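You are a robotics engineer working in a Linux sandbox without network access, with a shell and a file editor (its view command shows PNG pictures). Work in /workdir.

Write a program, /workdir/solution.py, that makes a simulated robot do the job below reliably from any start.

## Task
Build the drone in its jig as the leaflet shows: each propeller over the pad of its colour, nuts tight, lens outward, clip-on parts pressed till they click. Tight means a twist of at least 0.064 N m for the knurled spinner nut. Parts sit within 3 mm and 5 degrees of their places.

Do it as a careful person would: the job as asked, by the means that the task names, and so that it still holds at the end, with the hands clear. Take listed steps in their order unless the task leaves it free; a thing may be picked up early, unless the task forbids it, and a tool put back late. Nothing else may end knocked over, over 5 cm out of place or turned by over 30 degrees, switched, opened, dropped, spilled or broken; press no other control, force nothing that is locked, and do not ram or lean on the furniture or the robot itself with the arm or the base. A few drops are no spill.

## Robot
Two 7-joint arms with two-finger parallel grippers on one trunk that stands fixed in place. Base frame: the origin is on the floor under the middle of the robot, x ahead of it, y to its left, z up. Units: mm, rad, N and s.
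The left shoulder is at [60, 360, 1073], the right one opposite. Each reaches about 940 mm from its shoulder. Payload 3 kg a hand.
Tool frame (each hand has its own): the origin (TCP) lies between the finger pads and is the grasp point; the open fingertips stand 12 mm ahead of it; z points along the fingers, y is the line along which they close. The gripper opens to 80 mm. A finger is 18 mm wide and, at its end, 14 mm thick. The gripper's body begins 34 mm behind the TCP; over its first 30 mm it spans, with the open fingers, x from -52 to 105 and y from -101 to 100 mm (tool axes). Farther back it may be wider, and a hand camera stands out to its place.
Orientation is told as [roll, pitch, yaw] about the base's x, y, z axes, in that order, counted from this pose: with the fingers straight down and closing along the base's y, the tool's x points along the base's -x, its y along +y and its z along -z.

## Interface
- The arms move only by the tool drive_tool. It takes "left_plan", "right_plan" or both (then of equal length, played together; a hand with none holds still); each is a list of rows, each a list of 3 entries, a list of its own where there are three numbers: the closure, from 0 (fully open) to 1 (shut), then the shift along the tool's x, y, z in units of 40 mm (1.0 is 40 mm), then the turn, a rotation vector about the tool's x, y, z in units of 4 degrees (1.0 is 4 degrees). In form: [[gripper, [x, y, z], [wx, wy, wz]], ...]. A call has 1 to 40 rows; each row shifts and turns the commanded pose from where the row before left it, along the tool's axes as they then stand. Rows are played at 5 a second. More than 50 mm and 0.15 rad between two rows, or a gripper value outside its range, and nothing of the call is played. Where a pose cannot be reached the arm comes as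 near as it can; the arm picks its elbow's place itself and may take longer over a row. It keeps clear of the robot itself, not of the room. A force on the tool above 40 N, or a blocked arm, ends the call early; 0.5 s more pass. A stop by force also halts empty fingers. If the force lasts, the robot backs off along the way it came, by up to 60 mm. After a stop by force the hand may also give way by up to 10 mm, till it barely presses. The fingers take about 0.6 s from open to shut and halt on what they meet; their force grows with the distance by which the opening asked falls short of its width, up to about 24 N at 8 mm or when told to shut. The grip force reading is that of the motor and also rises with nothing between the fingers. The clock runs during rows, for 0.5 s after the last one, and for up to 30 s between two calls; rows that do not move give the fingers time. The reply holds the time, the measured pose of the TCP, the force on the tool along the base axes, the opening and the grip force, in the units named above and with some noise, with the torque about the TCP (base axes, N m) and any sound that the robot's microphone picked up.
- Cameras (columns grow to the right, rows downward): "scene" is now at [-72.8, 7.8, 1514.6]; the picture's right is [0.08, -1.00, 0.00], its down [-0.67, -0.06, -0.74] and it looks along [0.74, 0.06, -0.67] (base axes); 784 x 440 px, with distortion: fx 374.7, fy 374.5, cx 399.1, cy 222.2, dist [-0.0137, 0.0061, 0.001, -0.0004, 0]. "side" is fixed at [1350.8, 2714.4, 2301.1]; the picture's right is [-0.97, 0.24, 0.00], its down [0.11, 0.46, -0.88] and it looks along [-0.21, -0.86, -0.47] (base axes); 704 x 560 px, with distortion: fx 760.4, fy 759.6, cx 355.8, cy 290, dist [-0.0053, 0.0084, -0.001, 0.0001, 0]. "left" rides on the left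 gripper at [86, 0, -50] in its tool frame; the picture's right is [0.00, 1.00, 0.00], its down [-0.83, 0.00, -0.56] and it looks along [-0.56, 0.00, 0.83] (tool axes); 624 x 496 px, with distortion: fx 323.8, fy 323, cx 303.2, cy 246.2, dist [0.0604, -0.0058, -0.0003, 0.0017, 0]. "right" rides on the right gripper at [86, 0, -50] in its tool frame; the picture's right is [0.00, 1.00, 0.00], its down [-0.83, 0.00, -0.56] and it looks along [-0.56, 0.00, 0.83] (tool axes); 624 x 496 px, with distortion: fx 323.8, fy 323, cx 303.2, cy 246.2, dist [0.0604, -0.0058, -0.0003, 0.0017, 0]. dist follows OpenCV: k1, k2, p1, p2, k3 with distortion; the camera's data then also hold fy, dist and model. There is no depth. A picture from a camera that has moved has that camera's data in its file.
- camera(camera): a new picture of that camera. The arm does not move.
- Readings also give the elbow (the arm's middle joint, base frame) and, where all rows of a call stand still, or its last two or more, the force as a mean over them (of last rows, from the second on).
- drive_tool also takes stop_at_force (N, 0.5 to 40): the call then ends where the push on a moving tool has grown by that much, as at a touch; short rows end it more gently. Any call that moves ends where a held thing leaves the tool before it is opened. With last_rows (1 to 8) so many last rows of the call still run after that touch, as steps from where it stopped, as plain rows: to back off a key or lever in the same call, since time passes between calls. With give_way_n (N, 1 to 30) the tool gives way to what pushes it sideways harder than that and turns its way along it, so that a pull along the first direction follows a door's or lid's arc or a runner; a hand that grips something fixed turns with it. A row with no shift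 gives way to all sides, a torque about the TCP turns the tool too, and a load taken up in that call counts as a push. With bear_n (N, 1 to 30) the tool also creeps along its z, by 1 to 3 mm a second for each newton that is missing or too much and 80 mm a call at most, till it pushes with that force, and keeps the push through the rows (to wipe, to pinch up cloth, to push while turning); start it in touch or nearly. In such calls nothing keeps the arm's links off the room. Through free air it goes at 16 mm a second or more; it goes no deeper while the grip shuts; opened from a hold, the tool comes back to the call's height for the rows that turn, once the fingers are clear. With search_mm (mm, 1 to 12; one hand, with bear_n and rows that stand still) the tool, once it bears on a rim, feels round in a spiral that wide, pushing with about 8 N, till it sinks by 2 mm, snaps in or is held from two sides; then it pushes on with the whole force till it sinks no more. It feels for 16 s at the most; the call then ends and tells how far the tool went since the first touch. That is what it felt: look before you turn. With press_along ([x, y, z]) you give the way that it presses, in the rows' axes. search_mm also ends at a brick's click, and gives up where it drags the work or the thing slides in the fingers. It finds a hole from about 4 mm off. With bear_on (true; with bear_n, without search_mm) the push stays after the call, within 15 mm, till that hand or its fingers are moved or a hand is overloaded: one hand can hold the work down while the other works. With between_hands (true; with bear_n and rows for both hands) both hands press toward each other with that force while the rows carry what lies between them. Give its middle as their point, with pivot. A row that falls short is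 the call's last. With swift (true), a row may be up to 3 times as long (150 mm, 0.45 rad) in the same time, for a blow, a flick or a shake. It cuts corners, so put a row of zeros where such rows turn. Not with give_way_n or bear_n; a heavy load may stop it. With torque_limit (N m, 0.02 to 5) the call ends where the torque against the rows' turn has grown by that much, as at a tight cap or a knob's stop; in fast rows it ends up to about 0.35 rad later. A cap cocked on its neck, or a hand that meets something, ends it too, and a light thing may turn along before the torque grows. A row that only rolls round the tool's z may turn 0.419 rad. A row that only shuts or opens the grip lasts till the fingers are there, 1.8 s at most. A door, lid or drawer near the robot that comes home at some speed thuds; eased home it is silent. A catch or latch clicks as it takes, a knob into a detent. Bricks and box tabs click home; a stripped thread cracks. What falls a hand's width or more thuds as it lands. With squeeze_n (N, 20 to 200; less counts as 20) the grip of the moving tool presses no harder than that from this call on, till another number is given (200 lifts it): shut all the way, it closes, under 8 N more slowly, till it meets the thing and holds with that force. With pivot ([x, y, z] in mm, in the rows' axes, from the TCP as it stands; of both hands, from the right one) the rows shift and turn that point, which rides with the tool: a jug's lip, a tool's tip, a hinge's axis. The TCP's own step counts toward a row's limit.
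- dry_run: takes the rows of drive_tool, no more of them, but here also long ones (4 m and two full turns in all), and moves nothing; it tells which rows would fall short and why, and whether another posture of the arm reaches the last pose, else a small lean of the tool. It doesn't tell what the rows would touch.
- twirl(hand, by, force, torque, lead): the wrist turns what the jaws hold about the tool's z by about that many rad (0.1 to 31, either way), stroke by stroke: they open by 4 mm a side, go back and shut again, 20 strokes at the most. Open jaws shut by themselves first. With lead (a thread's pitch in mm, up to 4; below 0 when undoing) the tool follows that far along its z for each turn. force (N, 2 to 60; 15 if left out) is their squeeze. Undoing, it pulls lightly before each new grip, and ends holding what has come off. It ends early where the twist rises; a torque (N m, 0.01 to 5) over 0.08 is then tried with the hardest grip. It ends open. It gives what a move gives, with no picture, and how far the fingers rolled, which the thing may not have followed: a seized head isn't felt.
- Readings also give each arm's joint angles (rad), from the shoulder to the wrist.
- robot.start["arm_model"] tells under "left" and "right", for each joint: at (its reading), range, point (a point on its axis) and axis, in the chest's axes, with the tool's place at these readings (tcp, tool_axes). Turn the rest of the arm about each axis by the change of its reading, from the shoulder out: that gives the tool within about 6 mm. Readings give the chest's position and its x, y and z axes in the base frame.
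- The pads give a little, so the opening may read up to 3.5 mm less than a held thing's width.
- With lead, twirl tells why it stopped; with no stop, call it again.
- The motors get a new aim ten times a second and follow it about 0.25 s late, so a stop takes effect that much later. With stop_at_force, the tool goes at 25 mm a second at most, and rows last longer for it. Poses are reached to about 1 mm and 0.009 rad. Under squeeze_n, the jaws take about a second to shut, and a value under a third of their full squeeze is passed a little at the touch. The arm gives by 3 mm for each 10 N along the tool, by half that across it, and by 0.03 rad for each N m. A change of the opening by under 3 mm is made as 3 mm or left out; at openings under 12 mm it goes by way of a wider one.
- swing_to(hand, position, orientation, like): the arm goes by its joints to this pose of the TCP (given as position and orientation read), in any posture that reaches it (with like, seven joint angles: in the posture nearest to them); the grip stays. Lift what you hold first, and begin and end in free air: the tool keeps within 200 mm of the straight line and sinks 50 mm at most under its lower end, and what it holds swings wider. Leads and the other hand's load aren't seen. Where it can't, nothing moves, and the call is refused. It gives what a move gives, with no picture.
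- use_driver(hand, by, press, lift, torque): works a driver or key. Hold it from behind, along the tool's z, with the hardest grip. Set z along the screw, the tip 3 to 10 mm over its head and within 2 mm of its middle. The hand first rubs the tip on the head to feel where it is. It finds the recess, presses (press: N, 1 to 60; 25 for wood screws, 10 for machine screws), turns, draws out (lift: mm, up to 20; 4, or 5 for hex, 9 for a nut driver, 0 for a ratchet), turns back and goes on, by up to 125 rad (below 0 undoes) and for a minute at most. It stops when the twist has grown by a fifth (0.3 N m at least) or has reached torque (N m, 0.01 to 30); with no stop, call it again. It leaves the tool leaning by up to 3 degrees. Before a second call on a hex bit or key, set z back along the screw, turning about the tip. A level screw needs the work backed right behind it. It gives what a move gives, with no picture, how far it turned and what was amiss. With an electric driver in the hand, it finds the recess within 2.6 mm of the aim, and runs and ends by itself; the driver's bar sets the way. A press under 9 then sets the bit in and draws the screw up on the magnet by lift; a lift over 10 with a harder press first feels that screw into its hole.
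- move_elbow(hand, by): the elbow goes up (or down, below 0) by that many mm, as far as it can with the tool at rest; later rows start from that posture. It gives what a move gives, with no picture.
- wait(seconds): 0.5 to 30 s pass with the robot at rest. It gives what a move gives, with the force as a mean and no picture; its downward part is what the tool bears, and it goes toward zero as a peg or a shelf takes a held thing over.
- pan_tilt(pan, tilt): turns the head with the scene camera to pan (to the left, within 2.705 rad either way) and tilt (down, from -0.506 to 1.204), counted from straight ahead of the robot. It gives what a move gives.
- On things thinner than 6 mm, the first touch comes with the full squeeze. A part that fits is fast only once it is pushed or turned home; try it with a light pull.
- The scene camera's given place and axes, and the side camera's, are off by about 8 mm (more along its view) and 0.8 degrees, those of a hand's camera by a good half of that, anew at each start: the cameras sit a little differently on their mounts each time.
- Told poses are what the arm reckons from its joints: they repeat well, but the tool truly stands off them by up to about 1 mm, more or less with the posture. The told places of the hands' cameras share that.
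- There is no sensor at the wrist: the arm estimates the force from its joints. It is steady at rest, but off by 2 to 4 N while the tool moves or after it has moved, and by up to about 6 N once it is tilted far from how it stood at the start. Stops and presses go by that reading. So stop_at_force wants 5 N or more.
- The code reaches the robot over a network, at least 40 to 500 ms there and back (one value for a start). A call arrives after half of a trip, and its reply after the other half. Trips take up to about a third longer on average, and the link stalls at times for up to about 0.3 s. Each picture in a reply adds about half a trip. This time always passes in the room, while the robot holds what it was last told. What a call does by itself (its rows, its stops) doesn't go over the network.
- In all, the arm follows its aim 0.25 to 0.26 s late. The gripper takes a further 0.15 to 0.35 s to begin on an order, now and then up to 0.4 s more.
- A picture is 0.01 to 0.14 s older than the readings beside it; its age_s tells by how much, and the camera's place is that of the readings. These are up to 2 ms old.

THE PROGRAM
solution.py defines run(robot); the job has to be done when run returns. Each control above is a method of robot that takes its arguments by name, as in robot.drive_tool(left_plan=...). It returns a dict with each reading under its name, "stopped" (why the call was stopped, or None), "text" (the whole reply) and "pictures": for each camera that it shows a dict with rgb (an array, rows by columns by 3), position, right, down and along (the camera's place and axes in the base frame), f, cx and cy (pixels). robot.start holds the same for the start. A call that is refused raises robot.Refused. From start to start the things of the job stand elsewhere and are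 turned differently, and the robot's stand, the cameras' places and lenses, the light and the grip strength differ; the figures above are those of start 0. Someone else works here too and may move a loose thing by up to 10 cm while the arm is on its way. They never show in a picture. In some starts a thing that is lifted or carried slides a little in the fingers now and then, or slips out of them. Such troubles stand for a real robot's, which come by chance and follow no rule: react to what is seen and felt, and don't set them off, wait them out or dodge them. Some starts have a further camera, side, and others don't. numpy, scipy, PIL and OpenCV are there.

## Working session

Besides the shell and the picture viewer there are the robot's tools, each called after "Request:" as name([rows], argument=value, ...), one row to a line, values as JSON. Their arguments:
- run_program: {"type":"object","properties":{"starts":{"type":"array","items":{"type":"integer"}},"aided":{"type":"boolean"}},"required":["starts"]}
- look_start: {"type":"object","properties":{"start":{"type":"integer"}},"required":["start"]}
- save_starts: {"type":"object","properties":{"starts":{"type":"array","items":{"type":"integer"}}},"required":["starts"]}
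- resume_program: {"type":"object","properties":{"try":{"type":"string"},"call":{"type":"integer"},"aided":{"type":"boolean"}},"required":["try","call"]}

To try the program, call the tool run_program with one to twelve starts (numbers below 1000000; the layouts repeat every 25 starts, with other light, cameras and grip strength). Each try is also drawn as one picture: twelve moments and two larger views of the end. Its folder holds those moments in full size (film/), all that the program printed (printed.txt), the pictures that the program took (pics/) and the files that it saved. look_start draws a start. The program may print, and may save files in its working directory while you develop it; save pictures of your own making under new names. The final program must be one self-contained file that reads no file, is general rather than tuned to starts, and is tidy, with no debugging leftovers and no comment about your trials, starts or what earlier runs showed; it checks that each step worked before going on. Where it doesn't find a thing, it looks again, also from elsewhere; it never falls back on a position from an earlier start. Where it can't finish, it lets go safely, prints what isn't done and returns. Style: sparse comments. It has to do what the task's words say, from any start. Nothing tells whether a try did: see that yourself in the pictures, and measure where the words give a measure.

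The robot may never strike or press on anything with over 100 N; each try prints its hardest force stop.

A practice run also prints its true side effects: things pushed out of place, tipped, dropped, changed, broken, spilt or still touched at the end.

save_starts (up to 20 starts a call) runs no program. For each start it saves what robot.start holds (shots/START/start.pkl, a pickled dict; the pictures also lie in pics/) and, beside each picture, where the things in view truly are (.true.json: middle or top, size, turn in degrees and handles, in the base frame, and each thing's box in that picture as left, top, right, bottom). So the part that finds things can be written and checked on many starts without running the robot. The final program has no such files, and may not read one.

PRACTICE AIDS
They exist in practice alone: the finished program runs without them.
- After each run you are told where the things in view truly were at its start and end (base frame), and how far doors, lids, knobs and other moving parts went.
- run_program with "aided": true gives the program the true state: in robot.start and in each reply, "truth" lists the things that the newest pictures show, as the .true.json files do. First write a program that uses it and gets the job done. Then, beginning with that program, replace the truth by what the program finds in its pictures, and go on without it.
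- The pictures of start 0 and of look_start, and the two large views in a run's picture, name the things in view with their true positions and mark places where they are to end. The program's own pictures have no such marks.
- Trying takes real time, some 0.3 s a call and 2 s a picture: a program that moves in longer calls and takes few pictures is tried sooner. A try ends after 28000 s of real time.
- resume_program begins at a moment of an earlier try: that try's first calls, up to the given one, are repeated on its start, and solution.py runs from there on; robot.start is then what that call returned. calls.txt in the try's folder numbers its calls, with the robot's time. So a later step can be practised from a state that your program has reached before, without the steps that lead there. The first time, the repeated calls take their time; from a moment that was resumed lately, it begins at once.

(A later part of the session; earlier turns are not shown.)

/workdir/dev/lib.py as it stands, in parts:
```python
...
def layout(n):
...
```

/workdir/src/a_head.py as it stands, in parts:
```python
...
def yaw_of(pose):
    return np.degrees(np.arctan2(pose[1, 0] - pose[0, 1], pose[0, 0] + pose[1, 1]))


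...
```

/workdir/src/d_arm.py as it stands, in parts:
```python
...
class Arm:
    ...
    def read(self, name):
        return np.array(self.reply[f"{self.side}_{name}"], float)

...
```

```bash
cd /workdir && cat src/d_arm.py src/e_plan.py
```

```text
# ---------------------------------------------------------------- arms

DOWN = rigid(axes=np.diag([-1.0, 1, -1]))
PAD_MIDDLE, FINGERTIP = 3.4, 12.0
UPPER_ARM, FOREARM, MOST_STRETCH, LEAST_BEND = 326.6, 392.8, 706, 13
STILL = [[0, 0, 0], [0, 0, 0]]


class Trouble(Exception):
    """Something went wrong that a new look and a new try may mend."""


def lean(azimuth, tilt):
    """The tool's turn with its fingers leaning toward the azimuth and its camera on that side."""
    return turn(z=azimuth) @ turn(y=-tilt) @ turn(z=180) @ DOWN


def pinch(floor, tilt, back=0.0):
    """The tool, leaning toward x, with the pads round the z axis and their lowest corner at the floor."""
    height = floor + 8.6 * np.cos(np.radians(tilt)) + 9 * np.sin(np.radians(tilt))
    return shift(-back, 0, height) @ lean(0, tilt) @ shift(z=-PAD_MIDDLE)


class Posture:
    """How an arm with its elbow up stands for each of the tool's poses."""

    def __init__(self, sign, poses):
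        shoulder, z = np.array([60, 360 * sign, 1073]), poses[:, :3, 2]
        crossing = poses[:, :3, 3] - 207 * z
        forearm = unit(crossing - shoulder - 200 * Z)
        for _ in range(5):
            across = unit(forearm - dot(forearm, z)[:, None] * z)
            wrist = crossing - 88 * across
            self.stretch, line = np.linalg.norm(wrist - shoulder, axis=1), unit(wrist - shoulder)
            cosine = (self.stretch ** 2 + FOREARM ** 2 - UPPER_ARM ** 2) / (2 * self.stretch * FOREARM)
            dip = np.arccos(np.clip(cosine, -1, 1))[:, None] + np.radians(12.1)
            forearm = np.cos(dip) * line - np.sin(dip) * unit(Z - line[:, 2:] * line)
        x, sideways = poses[:, :3, 0], unit(np.cross(forearm, z))
        self.outward = unit(line * [1, 1, 0])
        self.bend = np.degrees(np.arccos(dot(forearm, z)))
        self.roll = wrap(sign * np.degrees(np.arctan2(dot(np.cross(across, x), z), -dot(across, x))) + 60) - 60
        tilt = np.degrees(np.arccos(np.clip(-z[:, 2], -1, 1)))
        self.spare_roll = np.minimum(self.roll + 206 + 0.55 * tilt, 105 - self.roll)
        self.spare = np.min([MOST_STRETCH - self.stretch, 1.5 * (self.bend - LEAST_BEND), 2 * self.spare_roll], axis=0)
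        self.joints = np.stack([crossing + 70 * z, crossing, wrist, wrist + 70 * sideways, wrist - 70 * sideways], 1)


class Arm:
    """Keeps track of the commanded pose (aim), which is what the rows act on."""

    def __init__(self, robot, side):
        self.robot, self.side, self.sign = robot, side, 1 if side == "left" else -1
        self.reply, self.clicks = robot.start, 0
        self.mount, self.bias = TOLD_CAMERA, np.zeros(3)
        self.closure = 0.0
        self.load = None
        self.aim = self.pose

    def read(self, name):
        return np.array(self.reply[f"{self.side}_{name}"], float)

    @property
    def pose(self):
        axes = Rotation.from_euler("xyz", self.read("orientation")).as_matrix()
        return rigid(self.read("position") - self.bias, axes) @ DOWN

    @property
    def width(self):
        return float(self.read("grip_width"))

    @property
    def lag(self):
        """How far the tool stays over its aim."""
        return self.pose[2, 3] - self.aim[2, 3]

    def look(self):
        view = View(self.robot.camera(camera=self.side)["pictures"][self.side], self.width, self.mount)
        change = self.pose[:3, 3] - view.tool[:3, 3]
        self.bias, self.aim = self.bias + change, shift(*-change) @ self.aim
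        return view

    def rows(self, poses, step=40):
        rows = []
        for pose in poses:
            spin, way = turn_between(self.aim, pose), (pose - self.aim)[:3, 3]
            only_rolls = np.abs([*spin[:2], *(way @ pose[:3, :2])]).max() < 1e-6
            count = int(max(np.linalg.norm(way) / step, np.linalg.norm(spin) / (23.9 if only_rolls else 8.5))) + 1
            for i in range(count):
                axes = (self.aim @ turn(*spin * i / count))[:3, :3]
                rows.append([self.closure, (way @ axes / count / 40).tolist(), (spin / count / 4).tolist()])
            self.aim = pose
        return rows

    def jaw_row(self, opening):
        self.closure = float(np.clip(1 - opening / 80, 0, 1))
        return [[self.closure, *STILL]]

    def drive(self, rows, **options):
        """Plays the rows and tells whether they all ran."""
        for first in range(0, len(rows), 40):
            self.reply = self.robot.drive_tool(**{f"{self.side}_plan": rows[first:first + 40]}, **options)
            self.clicks += any(word in str(self.reply.get("heard")) for word in ("snap", "click"))
            if self.reply["stopped"]:
                self.aim = self.pose
                return False
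        return True

    def resync(self):
        """Draws the aim toward the measured pose; only where nothing pushes on the tool."""
        pose = self.pose
        share = 1.0 if distance(pose, self.aim) > 1.8 else 0.35
        self.aim = nudge_about(self.aim, [*share * (pose - self.aim)[:3, 3], 0, 0, 0])
        self.aim = self.aim @ turn(*share * turn_between(self.aim, pose))

    def move(self, *poses, step=40, **options):
        """A move through free air that has to arrive."""
        for path in (poses, poses[-1:]):
            if not self.drive(self.rows(path, step) + [[self.closure, *STILL]], **options):
                raise Trouble(f"the {self.side} arm was stopped: {self.reply['stopped']}")
            miss = distance(self.pose, poses[-1]) + 1.5 * np.linalg.norm(turn_between(self.pose, poses[-1]))
            self.resync()
            if miss < 4:
                return
            if miss > 40:
                break
            self.aim = self.pose
        self.aim = self.pose
        raise Trouble(f"the {self.side} arm fell {miss:.0f} mm short")

    def push(self, pose, step=3, **options):
        """A move that may meet something."""
        return self.drive(self.rows([pose], step), **options)

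    def relax(self):
        self.push(self.pose)

    def grip(self, opening):
        self.drive(self.jaw_row(opening))
        if opening > 0:
            self.aim = self.pose

    def route(self, start, goal):
        """Poses from start to goal that keep the arm within its reach and the last joint off its stops."""
        def swung(z):
            swing = unit(np.cross(start[:3, 2], z)) * np.arccos(np.clip(z @ start[:3, 2], -1, 1))[..., None]
            return Rotation.from_rotvec(swing).as_matrix() @ start[:3, :3]

        ends = Posture(self.sign, np.array([start, goal]))
        twist, needed = turn_between(rigid(axes=swung(goal[:3, 2])), goal)[2], self.sign * (ends.roll[0] - ends.roll[1])
        twist = needed + wrap(twist - needed)
        angle = np.hypot(twist, np.degrees(np.linalg.norm((goal - start)[:3, 2])))
        share = np.linspace(0, 1, int(max(distance(start, goal) / 36, angle / 7.8)) + 2)[:, None]
        poses = start + share[:, None] * (goal - start)
        for _ in range(15):
            poses[:, :3, 2] = unit(poses[:, :3, 2])
            posture = Posture(self.sign, poses)
            over = posture.stretch - max(MOST_STRETCH - 4, *ends.stretch)
            straight = posture.bend < min(LEAST_BEND + 4, *ends.bend) - 0.01
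            poses[:, :3, 3] -= np.maximum(over, 0)[:, None] * posture.outward
            poses[:, :3, 2] -= 0.035 * straight[:, None] * posture.outward
        poses[:, :3, :3] = swung(unit(poses[:, :3, 2])) @ Rotation.from_euler("z", share * twist, True).as_matrix()
        return poses


# ---------------------------------------------------------------- keeping clear

STRAINED = 100
TILTS = (0, 8, 15, 21, 27, 32, 37, 41, 45)


def underside(x0, x1, y0, y1, z0, z1, spacing):
    """Points on those faces of a box in the tool's axes that may face down."""
    points = grid(*(np.linspace(a, b, int((b - a) / spacing) + 2) for a, b in ((x0, x1), (y0, y1), (z0, z1))))
    return points[(points[:, 0] == x0) | (points[:, 2] == z1)]


HAND = np.vstack([underside(-20, 20, -101, 101, -100, -34, 9), underside(-52, -20, -17, 17, -85, -48, 8),
                  underside(20, 106, -22, 22, -80, -34, 9)])
JOINT_RADIUS = 62
JOINT = JOINT_RADIUS * unit(underside(-1, 1, -1, 1, -1, 0, 0.4) * [1, 1, -1] - [0, 0, 0.4])


def finger_points(width, opening):
    """The room that the fingers take between holding this width and standing this far open."""
    inner, outer = (width / 2 + 3 if width else 0), opening / 2
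    half = np.vstack([underside(-9, 9, inner, outer + 14, -5, 12, 3), underside(-9, 9, inner + 6, outer + 21, -14, -5, 4),
                      underside(-10, 10, inner + 9, outer + 28, -34, -14, 5)])
    return np.vstack([half, half * [1, -1, 1]])


def placed(poses, points):
    return points @ poses[:, :3, :3].transpose(0, 2, 1) + poses[:, None, :3, 3]


class Relief:
    """The height of everything on the bench on a 2 mm grid, grown sideways by several margins."""

    def __init__(self, frame, bodies):
        self.origin, self.grown = frame[:2, 3] - [400, 640], {}
        heights = np.full((400, 640), frame[2, 3] + TABLE, np.float32)
        for shape, pose in bodies:
            normals = shape.normals @ pose[:3, :3].T
            offsets = shape.offsets + normals @ pose[:3, 3]
            for (faces, _, _), hull in zip(shape.solids, shape.hulls):
                corners = apply(pose, hull)
                cells = np.transpose(self.cells(corners))
                low, high = cells.min(0), cells.max(0) + 1
                mask = np.zeros(high - low, np.uint8)
                cv2.fillConvexPoly(mask, cv2.convexHull((cells - low)[:, ::-1].astype(np.int32)), 1)
                inside = np.argwhere(mask) + low
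                upper = normals[faces][:, 2] > 0.2
                normal, offset = normals[faces][upper], offsets[faces][upper]
                roofs = (offset - (self.origin + 2 * inside) @ normal[:, :2].T + np.hypot(*normal[:, :2].T)) / normal[:, 2]
                np.maximum.at(heights, tuple(inside.T), roofs.min(1, initial=corners[:, 2].max()))
        self.grown[0] = heights

    def cells(self, points):
        cells = np.clip(np.rint((points[..., :2] - self.origin) / 2).astype(int), 0, [399, 639])
        return cells[..., 0], cells[..., 1]

    def height(self, cells, margin=0):
        if margin not in self.grown:
            disc = cv2.getStructuringElement(cv2.MORPH_ELLIPSE, (margin + 1, margin + 1))
            self.grown[margin] = cv2.dilate(self.grown[0], disc)
        return self.grown[margin][cells]

    def gap(self, points, margin):
        return (points[..., 2] - self.height(self.cells(points), margin)).min(-1)

    def room(self, points, margins, gain=1):
        """About how far each set of points stays from everything; gain makes a gap in height count for more."""
        cells = self.cells(points)
        return np.max([np.minimum(m, gain * (points[..., 2] - self.height(cells, m)).min(-1)) for m in margins], axis=0)


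def hand_points(poses, joints):
    return np.concatenate([placed(poses, HAND), (joints[:, :, None] + JOINT).reshape(len(poses), -1, 3)], axis=1)


def effort(arm, relief, poses, fingers):
    """A cost for each pose of the tool: over STRAINED near a limit, endless beyond it."""
    posture, cost = Posture(arm.sign, poses), np.full(len(poses), np.inf)
    near = np.flatnonzero(posture.spare > -6)
    if len(near):
        tips = relief.room(placed(poses[near], fingers), (2, 4, 8), 3)
        body = relief.room(hand_points(poses[near], posture.joints[near]), (6, 12, 20))
        spare, tilt = posture.spare[near], np.degrees(np.arccos(np.clip(-poses[near, 2, 2], -1, 1)))
        own = (12 / np.maximum(tips, 1) + 36 / np.maximum(body, 1) + np.maximum(16 - spare, 0) / 6 + 0.05 * tilt
               + 0.006 * abs(posture.roll[near] + 170) + STRAINED * ((spare < 0) | (tips < 2) | (body < 4)))
        cost[near] = np.where((tips > -1) & (body > 1), own, np.inf)
    return cost


@dataclass(eq=False)
class Thing:
    kind: str
    pose: np.ndarray
    score: float = 1.0

    @property
    def part(self):
        return PARTS[self.kind]


@dataclass
class Carry:
    """grasp: the tool in the thing's axes as it lies; hold: the same once the fingers have shut."""
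    cost: float
    arm: Arm = None
    thing: Thing = None
    grip: Grip = None
    grasp: np.ndarray = None
    hold: np.ndarray = None
    target: np.ndarray = None


def targets_for(pose, kind, spins):
    """The poses that a part may be set down in, and a cost for each; blades are best set crosswise."""
    angles = np.array(ROUND if spins else [0])
    askew = abs(wrap(angles, 180)) if PARTS[kind].period else 0 * angles
    return np.array([pose @ turn(z=angle) for angle in angles]), 0.04 * askew + 3 * (askew > 0)


def plan_carry(arms, thing, relief, targets, costs, spins):
    """The best way for one arm to take the thing and set it down in one of the target poses."""
    best = Carry(np.inf)
    for arm, grip in itertools.product(arms, thing.part.grips):
        fingers, sides = finger_points(grip.width, grip.opening), np.array([turn(z=side) for side in grip.sides])
        for floor, back, tilt in itertools.product(grip.floors, grip.backs, TILTS):
            extra = grip.cost + 0.1 * (floor - grip.floors[0]) + 0.08 * back
            grasps = sides @ pinch(floor, tilt, back)
            taking = effort(arm, relief, thing.pose @ grasps, fingers) + extra
            if taking.min() >= best.cost:
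                continue
            holds = (turn(z=thing.part.grips[0].sides[0]) @ pinch(floor, tilt, back))[None] if spins else grasps
            setting = effort(arm, relief, (targets @ holds[:, None]).reshape(-1, 4, 4), fingers).reshape(len(holds), -1)
            total = taking[:, None] + setting + costs
            side, target = np.unravel_index(total.argmin(), total.shape)
            if total.min() < best.cost:
                best = Carry(total.min(), arm, thing, grip, grasps[side], holds[0 if spins else side], targets[target])
    return best


def plan_strokes(arms, relief, seat, grip):
    """The arm, tilt and falling azimuths with which a nut is screwed down soonest."""
    azimuths, fingers, plans = np.arange(360, 0, -4), finger_points(grip.width, grip.opening), []
    turns = np.array([seat @ turn(z=azimuth) for azimuth in azimuths])
    for arm, tilt in itertools.product(arms, range(0, 47, 2)):
        free = effort(arm, relief, turns @ pinch(grip.floors[0], tilt), fingers) < STRAINED
        runs = [int(np.argmin(np.roll(free, -first))) for first in range(len(free))]
        first, per_row = int(np.argmax(runs)), 8.4 if tilt else 23.8
        window = min(4 * (runs[first] - 1), 12 * per_row)
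        if window >= 20:
            rows, middle = int(np.ceil(window / per_row)), azimuths[first] - 2 * (runs[first] - 1)
            plans.append((window / (0.4 * rows + 2.6), arm, tilt, middle + np.linspace(window, -window, rows + 1) / 2))
    if not plans:
        raise Trouble("no room to turn the nut")
    return max(plans, key=lambda plan: plan[0])[1:]


def separation(arm, poses, other):
    """How far the hand and wrist at each pose stay from those of the other arm."""
    own = np.concatenate([placed(poses, HAND[::6]), Posture(arm.sign, poses).joints], axis=1)
    theirs = np.vstack([apply(other.aim, HAND[::6]), Posture(other.sign, other.aim[None]).joints[0]])
    radii = np.r_[np.full(len(HAND[::6]), 10), np.full(5, JOINT_RADIUS)]
    return np.array([(cdist(points, theirs) - radii - radii[:, None]).min() for points in own])
```

```bash
cd /workdir && cat dev/lib.py dev/p1.py dev/p2.py && ls
```

```text
import sys,pickle,json,glob,time,collections
np_src=''.join(open(f).read() for f in sorted(glob.glob('/workdir/src/*.py')))
exec(compile(np_src,'sol','exec'))
np.set_printoptions(precision=2,suppress=True,linewidth=170)
def draw(v,items,sc=1.5,col=None):
    im=cv2.resize(np.clip(v.rgb[:,:,::-1],0,255).astype(np.uint8),None,fx=sc,fy=sc,interpolation=cv2.INTER_CUBIC)
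    for it in items:
        shape,pose,others=it[:3]
        m=Match(v,shape,pose,others,2); e=m.errors(v,pose); px=v.project(apply(pose,m.points))
        for p,ee,w in zip(px,e,m.weight):
            cv2.circle(im,tuple(np.round(((p+.5)*sc-.5)*8).astype(int).tolist()),6,(0,255,0) if abs(ee)<.7 and w>.15 else (0,0,255),-1,cv2.LINE_AA,3)
        if len(it)>3: cv2.putText(im,it[3],tuple((v.project(pose[:3,3])*sc+[8,-8]).astype(int).tolist()),0,.45,(255,0,255),1,cv2.LINE_AA)
    return im
def tile(ims,cols):
    ims=list(ims)
    while len(ims)%cols: ims.append(np.zeros_like(ims[0]))
    return np.vstack([np.hstack(ims[i:i+cols]) for i in range(0,len(ims),cols)])
def six(a,b):
    d=inv(a)@b; return np.r_[d[:3,3],turn_between(a,b)]
KIND={'motor':'motor','propeller':'orange propeller','power board':'power board','flight board':'flight board','knurled spinner nut':'nut','nose camera':'nose camera','canopy':'canopy','flight battery':'battery','position puck':'puck','tail aerial':'antenna'}
def truth(n):
    out={}
    for f in glob.glob(f'/workdir/shots/{n}/pics/*.true.json'):
        for t in json.load(open(f))['things']: out[(t['name'],tuple(t['centre']))]=t
    return list(out.values())
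def layout(n):
    out=[]
    for t in truth(n):
        P=shift(*t['centre'][:2],t['foot_top_z'][0]+.3)@turn(z=t['yaw']+90); k=KIND[t['name']]
        if k=='nose camera': P=P@shift(4.65)
        out.append([k,P])
    pr=sorted([o for o in out if 'prop' in o[0]],key=lambda o:o[1][0,3]); pr[1][0]=pr[2][0]='teal propeller'
    ref=[o[1] for o in out if o[0]=='flight board'][0]; R0=shift(819.5,-196.2,748.3)@turn(z=6.8)
    for k,p in (('battery',(904.5,-191.7)),('antenna',(887,-257)),('puck',(767.8,-264.9))):
        out.append([k,ref@inv(R0)@shift(*p,748.3)@turn(z=6.8)])
    return out
M0={'left': TOLD_CAMERA @ nudge([2.54, -2.18, 3.53, .15, -.06, .32]), 'right': TOLD_CAMERA @ nudge([4.6, 1.58, 1.0, .35, -.43, -.3])}
def load(*runs):
    V={}
    for r in runs:
        for s in pickle.load(open(f'/workdir/runs/{r}/shots.pkl','rb')):
            v=View(s['pic'],s['last'][s['hand']+'_grip_width'],M0[s['hand']]); v.hand=s['hand']; v.last=s['last']; V[r[:3]+s['name']]=v
    return V
exec(open('dev/lib.py').read())
lay=pickle.load(open('dev/lay.pkl','rb'))
class A:
    def __init__(s,side): s.side=side; s.sign=1 if side=='left' else -1
arms=[A('left'),A('right')]
def desc(arm,T):
    p=Posture(arm.sign,T[None]); return f"az{np.degrees(np.arctan2(T[1,0],T[0,0])):4.0f} W{p.stretch[0]:.0f} b{p.bend[0]:.0f} r{p.roll[0]:.0f}"
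for n in map(int,sys.argv[2:]):
    F,L=lay[n]; loose=[Thing(k,P) for k,P in layout(n)]; built=[]; pins=[]; t=time.time(); line=[]
    for st in STEPS:
        base=[(FRAME,F),(JIG,F),(LEAFLET,L)]+built+pins
        tg,cs=targets_for(F@st.seat,st.kind,st.spins)
        c=min((plan_carry(arms,th,Relief(F,base+[(o.part.shape,o.pose) for o in loose if o is not th]),tg,cs,st.spins) for th in loose if th.kind==st.kind),key=lambda c:c.cost)
        th=c.thing or [o for o in loose if o.kind==st.kind][0]
        if c.arm and sys.argv[1]=='v': print(f'{st.name:22s} {c.cost:5.1f} {c.arm.side:5s} tilt {180-tilt_of(c.grasp):.0f} w{c.grip.width} o{c.grip.opening} h{c.grasp[2,3]:.0f} at {th.pose[:2,3].round()} pick',desc(c.arm,th.pose@c.grasp),'| place',desc(c.arm,c.target@c.hold))
        line.append(f'{c.cost:.0f}{c.arm.side[0] if c.arm else ""}')
        loose.remove(th); pins.append((PIN,th.pose)) if st.spins else 0
        if st.kind=='nut':
            a,tilt,az=plan_strokes(arms,Relief(F,base+[(o.part.shape,o.pose) for o in loose]),F@st.seat,th.part.grips[0]); line[-1]+=f'[{a.side[0]}{tilt} {wrap(az[0]):.0f}/{az[0]-az[-1]:.0f}]'
        built.append((th.part.shape,c.target if c.arm else F@st.seat))
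    print(n,' '.join(line),f'{time.time()-t:.0f}s',flush=True)
exec(open('dev/p1.py').read().split('for n in map')[0])
n=int(sys.argv[1]); F,L=lay[n]; loose=[Thing(k,P) for k,P in layout(n)]
done=['power board','flight board','nose camera','canopy']
built=[(PARTS[s.kind].shape,F@s.seat) for s in STEPS[:4]]
th=[t for t in loose if t.kind=='battery'][0]
R=Relief(F,[(FRAME,F),(JIG,F),(LEAFLET,L)]+built+[(o.part.shape,o.pose) for o in loose if o is not th and o.kind not in done])
g=th.part.grips[0]; fp=finger_points(g.width,g.opening); print(th.pose[:3,3])
for floor in (11,19):
  for back in (0,10,20):
    for tilt in (21,27,32,37,41,45):
        o=[]
        for P in (th.pose,F@STEPS[4].seat):
            T=(P@pinch(floor,tilt,back))[None]; p=Posture(-1,T); pts=hand_points(T,p.joints)
            k=np.argmin(pts[0,:,2]-R.height(R.cells(pts[0]),6))
            o+=[f"sp{p.spare[0]:5.0f} W{p.stretch[0]:.0f} b{p.bend[0]:.0f} tips{R.room(placed(T,fp),(2,4,8),3)[0]:6.1f} body{R.room(pts,(6,12,20))[0]:6.1f} {apply(inv(T[0]),pts[0,k]).round()}"]
        print(floor,back,tilt,*o,sep=' | ')
dev
old
pics
runs
shots
solution.py
src
start0
v
```

View /workdir/start0/pics/000_scene.png

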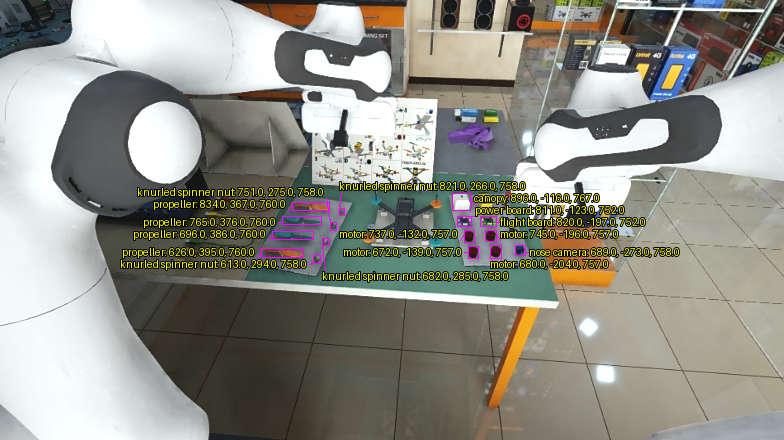

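```bash
cd /workdir && export OMP_NUM_THREADS=1 && python3 dev/p1.py v 0 && python3 dev/p2.py 0 && ls runs runs/015* && python3 -c "
exec(open('dev/lib.py').read())
for k,P in layout(0): print(k,P[:3,3],yaw_of(P).round(1))"
```

```text
power board              9.8 right tilt 15 w38 o52 h16 at [ 811. -123.] pick az   7 W662 b31 r-165 | place az   0 W686 b42 r-140
flight board             9.8 right tilt 15 w38 o52 h16 at [ 820. -197.] pick az   7 W651 b29 r-173 | place az   0 W685 b43 r-140
nose camera              7.0 right tilt 0 w18.5 o36 h20 at [ 694. -272.] pick az   7 W560 b33 r-179 | place az   0 W684 b56 r-147
canopy                  24.0 right tilt 32 w5.8 o24 h48 at [ 896. -116.] pick az  27 W702 b24 r-202 | place az  20 W640 b13 r-149
far left motor           9.1 left  tilt 15 w27.3 o42 h23 at [ 672. -139.] pick az -53 W664 b32 r-199 | place az -10 W687 b40 r-174
far right motor         12.1 right tilt 32 w27.3 o42 h24 at [ 737. -132.] pick az -33 W600 b30 r-76 | place az  10 W690 b21 r-153
near right motor         7.2 right tilt 0 w27.3 o42 h21 at [ 680. -204.] pick az   7 W560 b33 r-173 | place az  20 W621 b45 r-173
near left motor          9.2 right tilt 15 w27.3 o42 h23 at [ 745. -196.] pick az -23 W590 b25 r-124 | place az  30 W677 b38 r-167
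far left propeller      15.7 left  tilt 15 w14 o32 h16 at [765. 376.] pick az  82 W621 b42 r-80 | place az -30 W687 b41 r-200
far right propeller     20.7 left  tilt 37 w14 o32 h17 at [626. 395.] pick az  82 W507 b43 r-42 | place az -30 W705 b19 r-189
near right propeller     9.2 left  tilt 0 w14 o32 h14 at [696. 386.] pick az  82 W557 b33 r-100 | place az  90 W653 b51 r-58
near left propeller      9.6 left  tilt 0 w14 o32 h14 at [834. 367.] pick az  82 W693 b56 r-99 | place az  90 W572 b39 r-72
far left nut            10.2 left  tilt 15 w15.7 o28 h16 at [751. 275.] pick az  72 W613 b40 r-81 | place az -10 W684 b41 r-174
far right nut           14.2 right tilt 41 w15.7 o28 h17 at [613. 294.] pick az  22 W697 b22 r-109 | place az -10 W690 b27 r-107
near right nut           8.3 left  tilt 0 w15.7 o28 h14 at [682. 285.] pick az  42 W548 b31 r-131 | place az -20 W653 b52 r-168
near left nut            8.4 left  tilt 0 w15.7 o28 h14 at [821. 266.] pick az  52 W687 b53 r-121 | place az -10 W571 b40 r-172
puck                     8.5 right tilt 15 w25.8 o40 h16 at [ 769. -266.] pick az -23 W598 b24 r-133 | place az  20 W676 b40 r-165
0 10r 10r 7r 24r inf 9l 12r 7r 9r 16l 21l 9l 10l 10l[l18 44/84] 14r[r26 48/56] 8l[l0 -119/286] 8l[l0 -107/286] inf 8r 3s
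[ 904.98 -192.2   748.3 ]
11 | 0 | 21 | sp  -11 W717 b42 tips -39.4 body -13.0 [-20.  57. -34.] | sp  -20 W726 b53 tips   7.8 body  14.1 [-52.  -3. -48.]
11 | 0 | 27 | sp    1 W705 b28 tips -66.5 body -16.0 [-20.  57. -34.] | sp   -9 W715 b41 tips   7.8 body   7.4 [-52.  -3. -48.]
11 | 0 | 32 | sp    9 W697 b19 tips -71.1 body -18.8 [-20.  57. -34.] | sp   -1 W707 b34 tips   7.8 body   1.6 [-52.  -3. -48.]
11 | 0 | 37 | sp   -3 W691 b11 tips -85.9 body -21.9 [-20.  57. -34.] | sp    4 W702 b28 tips   7.8 body  -4.5 [-52.  -3. -48.]
11 | 0 | 41 | sp  -11 W687 b5 tips -90.0 body -19.3 [-12.  57. -34.] | sp    7 W699 b25 tips   7.8 body  -5.2 [-46.  -3. -48.]
11 | 0 | 45 | sp  -13 W686 b4 tips -94.5 body -21.6 [-12.  57. -34.] | sp    9 W697 b24 tips   7.8 body -10.0 [-52. -17. -48.]
11 | 10 | 21 | sp   -2 W708 b36 tips -84.3 body -10.1 [-12.  57. -34.] | sp  -12 W718 b49 tips   7.8 body  14.1 [-46.  -3. -48.]
11 | 10 | 27 | sp   11 W695 b25 tips -87.9 body -12.4 [-12.  57. -34.] | sp   -1 W707 b38 tips   7.8 body  10.3 [-52. -17. -48.]
11 | 10 | 32 | sp    5 W687 b16 tips -91.4 body -10.3 [ -4.  57. -34.] | sp    7 W699 b31 tips   7.8 body   6.0 [-52. -17. -48.]
11 | 10 | 37 | sp   -7 W681 b8 tips -95.5 body -12.3 [ -4.  57. -34.] | sp   12 W694 b27 tips   7.8 body   0.0 [-52. -17. -48.]
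11 | 10 | 41 | sp  -12 W679 b5 tips -91.2 body -14.0 [ -4.  57. -34.] | sp   14 W692 b24 tips   7.8 body  -4.9 [-52. -17. -48.]
11 | 10 | 45 | sp  -11 W676 b5 tips -94.5 body -10.3 [  4.  57. -34.] | sp   15 W690 b23 tips   7.8 body -10.0 [-52. -17. -48.]
11 | 20 | 21 | sp    8 W698 b33 tips -75.7 body  -7.3 [ -4.  57. -34.] | sp   -4 W710 b44 tips   7.8 body  12.5 [-20. -22. -34.]
11 | 20 | 27 | sp   14 W686 b22 tips -71.5 body  -5.1 [  4.  57. -34.] | sp    7 W699 b35 tips   7.8 body   9.5 [-52. -17. -48.]
11 | 20 | 32 | sp    1 W678 b14 tips -72.4 body  -6.1 [  4.  57. -34.] | sp   14 W692 b30 tips   7.8 body   6.1 [-52. -17. -48.]
11 | 20 | 37 | sp  -10 W671 b6 tips -66.6 body  -2.6 [ 12.  57. -34.] | sp   19 W687 b26 tips   7.8 body   2.9 [-52. -17. -48.]
11 | 20 | 41 | sp  -13 W669 b4 tips -67.6 body  -3.5 [ 12.  57. -34.] | sp   16 W685 b24 tips   6.7 body  -0.7 [-46. -17. -48.]
11 | 20 | 45 | sp   -9 W666 b7 tips -69.0 body  -4.6 [ 12.  57. -34.] | sp   14 W683 b22 tips   4.0 body  -5.5 [-46. -17. -48.]
19 | 0 | 21 | sp  -10 W716 b41 tips -15.4 body  -5.0 [-20.  57. -34.] | sp  -19 W725 b53 tips   8.0 body  20.0 [-52.  -3. -48.]
19 | 0 | 27 | sp    3 W703 b28 tips -42.5 body  -8.0 [-20.  57. -34.] | sp   -7 W713 b41 tips   8.0 body  15.4 [-52.  -3. -48.]
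19 | 0 | 32 | sp    9 W695 b19 tips -47.1 body -10.8 [-20.  57. -34.] | sp    0 W706 b34 tips   8.0 body   9.6 [-52.  -3. -48.]
19 | 0 | 37 | sp   -3 W689 b11 tips -61.9 body -13.9 [-20.  57. -34.] | sp    6 W700 b28 tips   8.0 body   3.5 [-52.  -3. -48.]
19 | 0 | 41 | sp  -11 W685 b5 tips -66.0 body -11.3 [-12.  57. -34.] | sp    9 W697 b26 tips   8.0 body   2.8 [-46.  -3. -48.]
19 | 0 | 45 | sp  -13 W684 b4 tips -70.5 body -13.6 [-12.  57. -34.] | sp   11 W695 b24 tips   8.0 body  -2.0 [-52. -17. -48.]
19 | 10 | 21 | sp   -0 W706 b36 tips -60.3 body  -2.1 [-12.  57. -34.] | sp  -11 W717 b49 tips   8.0 body  20.0 [-46.  -3. -48.]
19 | 10 | 27 | sp   13 W693 b25 tips -63.9 body  -4.4 [-12.  57. -34.] | sp    1 W705 b38 tips   8.0 body  15.4 [-52. -17. -48.]
19 | 10 | 32 | sp    5 W685 b16 tips -67.4 body  -2.3 [ -4.  57. -34.] | sp    8 W698 b32 tips   8.0 body  12.0 [-52. -17. -48.]
19 | 10 | 37 | sp   -6 W679 b9 tips -71.5 body  -4.3 [ -4.  57. -34.] | sp   13 W693 b27 tips   8.0 body   7.4 [-52. -17. -48.]
19 | 10 | 41 | sp  -12 W677 b5 tips -67.2 body  -6.0 [ -4.  57. -34.] | sp   16 W690 b25 tips   8.0 body   3.1 [-52. -17. -48.]
19 | 10 | 45 | sp  -12 W674 b5 tips -70.5 body  -2.3 [  4.  57. -34.] | sp   15 W688 b23 tips   8.0 body  -2.0 [-52. -17. -48.]
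19 | 20 | 21 | sp   10 W696 b33 tips -51.7 body   0.7 [ -4.  57. -34.] | sp   -3 W709 b45 tips   8.0 body  20.0 [-20. -22. -34.]
19 | 20 | 27 | sp   14 W684 b22 tips -47.5 body   2.9 [  4.  57. -34.] | sp    9 W697 b35 tips   8.0 body  17.5 [-52. -17. -48.]
19 | 20 | 32 | sp    2 W676 b14 tips -48.4 body   1.9 [  4.  57. -34.] | sp   16 W690 b30 tips   8.0 body  13.0 [-52. -17. -48.]
19 | 20 | 37 | sp  -10 W669 b7 tips -42.6 body   5.4 [ 12.  57. -34.] | sp   19 W685 b26 tips   8.0 body   8.0 [-52. -17. -48.]
19 | 20 | 41 | sp  -13 W667 b4 tips -43.6 body   4.5 [ 12.  57. -34.] | sp   16 W683 b24 tips   8.0 body   6.0 [-46. -17. -48.]
19 | 20 | 45 | sp   -9 W664 b7 tips -45.0 body   3.4 [ 12.  57. -34.] | sp   14 W681 b23 tips   8.0 body   2.5 [-46. -17. -48.]
runs:
003_start0
004_start0
005_start0
006_start0
007_start0
008_start0
009_start0
010_start0
011_start0
012_start0
013_start0
014_start0
015_start0

runs/015_start0:
calls.txt
film
film.png
my_end.png
my_ight.png
my_ight2.png
my_l20_0.png
my_l20_10.png
my_l20_11.png
my_l20_4.png
my_l20_8.png
my_l20_9.png
my_l43_0.png
my_l43_2.png
my_l43_3.png
my_l43_4.png
my_left.png
my_left2.png
my_nut0.png
my_r.png
my_r35_0.png
my_r35_12.png
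my_r35_16.png
my_r35_20.png
my_r35_24.png
my_r35_28.png
my_r35_31.png
my_r35_32.png
my_r35_33.png
my_r35_4.png
my_r35_8.png
my_s.png
pics
printed.txt
shots.pkl
solution.py
motor [ 672.  -139.   748.3] 7.0
orange propeller [626.  395.  756.3] -8.0
motor [ 680.  -204.   748.3] 7.0
teal propeller [696.  386.  756.3] -8.0
motor [ 737.  -132.   748.3] 7.0
teal propeller [765.  376.  756.3] -8.0
motor [ 745.  -196.   748.3] 7.0
orange propeller [834.  367.  756.3] -8.0
power board [ 811.  -123.   748.3] 7.0
flight board [ 820.  -197.   748.3] 7.0
nut [613.  294.  748.3] -8.0
nut [682.  285.  748.3] -8.0
nut [751.  275.  748.3] -8.0
nut [821.  266.  748.3] -8.0
nose camera [ 693.62 -272.43  748.3 ] 7.0
canopy [ 896.  -116.   748.3] 7.0
battery [ 904.98 -192.2   748.3 ] 7.0
antenna [ 887.71 -257.56  748.3 ] 7.0
puck [ 768.54 -265.88  748.3 ] 7.0
```

```bash
cd /workdir && ls dev old && grep -n "def press" -A28 runs/008_start0/solution.py | head -80; tail -75 runs/015_start0/solution.py
```

```text
dev:
P_frame.pkl
P_frame2.pkl
P_frame3.pkl
P_frame4.pkl
P_frame5.pkl
base.py
cal0.pkl
col.py
col2.py
dims.py
ex1.py
ex10.py
ex11.py
ex12.py
ex13.py
ex2.py
ex3.py
ex4.py
ex5.py
ex6.py
ex7.py
ex8.py
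ex9.py
fit_fing.py
fit_frame.py
fit_nut.py
fit_parts.py
geo.py
lay.pkl
lib.py
mk.sh
mont.py
p1.py
p2.py
t1.py
t10.py
t2.py
t3.py
t4.py
t5.py
t6.py
t7.py
t8.py
t9.py
v1.py
v2.py
v3.py
xlib.py

old:
a_head.py
b_models.py
c_vision.py
438:    def press(s, T, limit=24, n=10, step=1.0):
439-        for i in range(n):
440-            d = s.tool()[:3, :3].T @ -Z * step / 40
441-            s.drive([[s.g, d.tolist(), [0, 0, 0]]]); s.say('  press', T)
442-            if s.last[s.side + '_ft_force'][2] > limit or s.last['stopped']: break
443-
444-def aim(eye, at, roll=0):
445-    eye = np.array(eye, float); f = unit(np.array(at, float) - eye); r = unit(np.cross(f, Z)); d = np.cross(f, r)
446-    return rigid(eye, np.array([-r, -d, f]).T) @ turn(z=roll) @ inv(TOLD_CAMERA)
447-def run(robot):
448-    log = []; R = H(robot, 'right', log); L = H(robot, 'left', log); R.g = 1
449-    R.bias = np.array([0.4, -1.7, 0.1]); T = R.tool(); R.say('start')
450-    R.press(T, limit=34, n=14)
451-    print(R.last['text'].replace('\n', ' | ')[-200:])
452-    R.go(shift(z=8) @ R.tool(), tag='ease'); R.grip(40, 'open'); R.go(shift(z=60) @ R.tool()); R.look('c3')
453-    done = [('power board', shift(STACK_X)), ('flight board', shift(STACK_X, 0, 8)), ('nose camera', shift(CAMERA_X))]
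454-    def part(kind, P, tilt, height, w, seat, entry, name, back=0, az=0):
455-        G = R.pick(kind, shift(*P, 748.6) @ turn(z=6.8), tilt, height, w, back=back, az=az)
456-        T, G = R.put(kind, G, seat, entry, name + '1', done, depth=0)
457-        R.press(T, limit=33, n=14, step=2)
458-        R.look(name + '2'); R.grip(w, 'open'); R.go(shift(z=60) @ R.tool()); R.look(name + '3')
459-        done.append((kind, seat))
460-    part('canopy', (896, -115.8), 30, 47, 24, shift(STACK_X), POST_TOP, 'k', 0, 16)
461-    part('battery', (904.8, -192.2), 25, 33, 50, shift(BATTERY_X), 8.4, 'y', 22)
        offs = grid(span(4, .4), span(4, .4), [0]); o = offs[sweep(v, SHAPES[kind], c @ G, [(f, c)], offs).argmax()]; G = G @ shift(*o)
        x, q = refine(lambda x: [(v, SHAPES[kind], c @ G @ nudge(x), [(f, c)])], [2, 2, .5, 1, 1, 1.5], (4, 3, 2))
        print('  inhand', o, np.round(x, 2), round(q, 2)); return G @ nudge(x)
    def frame(s, v, kind, G, others=()):
        c = inv(MOUNT[s.side]); f = Shape(finger_solids(v.opening)); W = c @ inv(v.tool)
        oth = lambda F: [(f, c)] + ([(SHAPES[kind], c @ G)] if kind else []) + [(SHAPES[k], W @ F @ p) for k, p in others]
        offs = grid(span(5, .5), span(5, .5), span(2, 1))
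        sc = sweep(v, FRAME, W @ FP, oth(FP), offs); F0 = FP @ shift(*offs[sc.argmax()])
        x, q = refine(lambda x: [(v, FRAME, W @ F0 @ nudge(x), oth(F0))], [1, 1, 1, .2, .2, .5], (4, 3, 2))
        print('  frame', np.round(offs[sc.argmax()] + x[:3], 2), np.round(x[3:], 2), round(q, 2)); return F0 @ nudge(x)
    def pick(s, kind, P, tilt, height, w, az=0, back=0):
        T = P @ turn(z=az) @ shift(-back, 0, height) @ lean(0, tilt)
        s.g = 1 - w / 80
        s.go(shift(z=90) @ T, tag='over'); s.go(shift(z=8) @ T, step=12, stop_at_force=8); s.go(T, step=3, tag='at', stop_at_force=6); s.look(kind[:3] + '0'); s.grip(0, 'shut'); s.go(shift(z=100) @ s.tool(), step=20, tag='up')
        return inv(T) @ P
    def put(s, kind, G, seat, entry, name, others=(), depth=-2):
        s.go(shift(z=max(entry + 45, 60)) @ FP @ seat @ inv(G)); s.go(shift(z=entry + 7) @ FP @ seat @ inv(G), step=15, tag='hover'); s.still()
        v = s.look(name); G = s.inhand(v, kind, G); F = s.frame(v, kind, G, others)
        T = F @ seat @ inv(G)
        s.go(shift(z=entry + 2) @ T, tag='aim')
        s.go(shift(z=depth) @ T, step=3, stop_at_force=7); s.say('down', T)
        return T, G
    def press(s, T, limit=24, n=10, step=1.0):
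        for i in range(n):
            d = s.tool()[:3, :3].T @ -Z * step / 40
            s.drive([[s.g, d.tolist(), [0, 0, 0]]]); s.say('  press', T)
            if s.last[s.side + '_ft_force'][2] > limit or s.last['stopped']: break

def aim(eye, at, roll=0):
    eye = np.array(eye, float); f = unit(np.array(at, float) - eye); r = unit(np.cross(f, Z)); d = np.cross(f, r)
    return rigid(eye, np.array([-r, -d, f]).T) @ turn(z=roll) @ inv(TOLD_CAMERA)
def strokes(A, centre, tilt, a0, a1, n, h, per_call=2, step=8.3):
    pose = lambda az, dz: shift(*centre) @ shift(z=dz + h) @ lean(az, tilt) @ shift(z=-3.4)
    k = int(np.ceil((a0 - a1) / step)); az = np.linspace(a0, a1, k + 1); zero = [[0, 0, 0], [0, 0, 0]]; g = 1 - 24 / 80
    for i in range(n):
        dz = max(4.7 - 0.8 * A.turned / 360, 0)
        A.g = 1; rows = [[1] + zero] + A.rows([pose(a, dz - 0.8 * (a0 - a) / 360) for a in az[1:]], 30, 8.5)
        A.drive(rows); A.turned += a0 - a1
        r = A.last; T = pose(a1, dz)
        print(i, A.turned, r['clock'], 'e', np.round(A.tool()[:3, 3] - T[:3, 3], 1), np.round(turn_between(T, A.tool()), 1), 'F', r[A.side + '_ft_force'], 'T', r[A.side + '_ft_torque'], 'w', r[A.side + '_grip_width'], 'q', r[A.side + '_joint angles'][3:], r['stopped'], r.get('heard'))
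        A.g = g
        if i % 4 == 0 or i > n - 4: A.still(); A.look(f'{A.side[0]}{tilt}_{i}'); rows = []
        else: rows = [[g] + zero]
        A.drive(rows + A.rows([pose(a, dz) for a in az[::-1][1:]], 30, 8.5))
        T = pose(a0, dz); r = A.last
        print('     back', r['clock'], 'e', np.round(A.tool()[:3, 3] - T[:3, 3], 1), np.round(turn_between(T, A.tool()), 1), 'q', r[A.side + '_joint angles'][3:], r['stopped'], r.get('heard'))
        if r['stopped']: break
def run(robot):
    log = []; R = H(robot, 'right', log); L = H(robot, 'left', log)
    B = shift(450, -450, 1000); R.go(B @ turn(z=80) @ DOWN, B @ lean(-20, 0)); L.last = R.last
    L.still(); L.look('s')
    A = shift(600, 250, 930)
    L.go(A @ turn(z=-90) @ DOWN, A @ lean(10, 20), tag='flip')
    pad = lambda n, z=0.2: shift(*PADS[n][0], z)
    def nut(P, tilt, name, az):
        G = L.pick('nut', shift(*P) @ turn(z=0), tilt, 13 + 3.4 * np.cos(np.radians(tilt)), 32, back=3.4 * np.sin(np.radians(tilt)))
        seat = pad(name, 28.5) @ turn(z=az)
        L.go(shift(z=60) @ FP @ seat @ inv(G)); L.go(shift(z=15) @ FP @ seat @ inv(G), step=15, tag='hover'); L.still()
        v = L.look(name[-4:]); G = L.inhand(v, 'nut', G); F = L.frame(v, 'nut', G)
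        T = F @ seat @ inv(G)
        L.go(shift(z=10) @ T, tag='aim'); L.go(shift(z=3) @ T, step=2); L.say('down', T); L.look(name[-4:] + '2')
        return (F @ seat)[:3, 3]
    c = nut((682, 285, 748.2), 20, 'far left', 44); L.turned = 0
    strokes(L, c, 20, 44, -38, 12, 13)
    L.go(shift(z=70) @ L.tool()); L.go(A @ lean(0, 40))
    c = nut((612.8, 294, 748.2), 43, 'far right', 0); L.turned = 0
    strokes(L, c, 43, 0, -50, 5, 13)
    L.go(shift(z=70) @ L.tool()); L.go(shift(450, 450, 1000) @ lean(20, 0)); R.last = L.last; R.turned = L.turned
    R.g = 1 - 24 / 80
    T = FP @ pad('far right', 28.5 + 4 + 13) @ lean(48, 35) @ shift(z=-3.4)
    R.go(shift(700, -150, 950) @ lean(30, 35), shift(z=30) @ T); R.still(); v = R.look('r'); F = R.frame(v, None, None)
    c = (F @ pad('far right', 28.5))[:3, 3]
    R.go(shift(*c) @ shift(z=17) @ lean(48, 35) @ shift(z=-3.4), step=6, tag='at')
    strokes(R, c, 35, 48, -20, 34, 13)
    R.go(shift(z=70) @ R.tool()); R.look('end')
```

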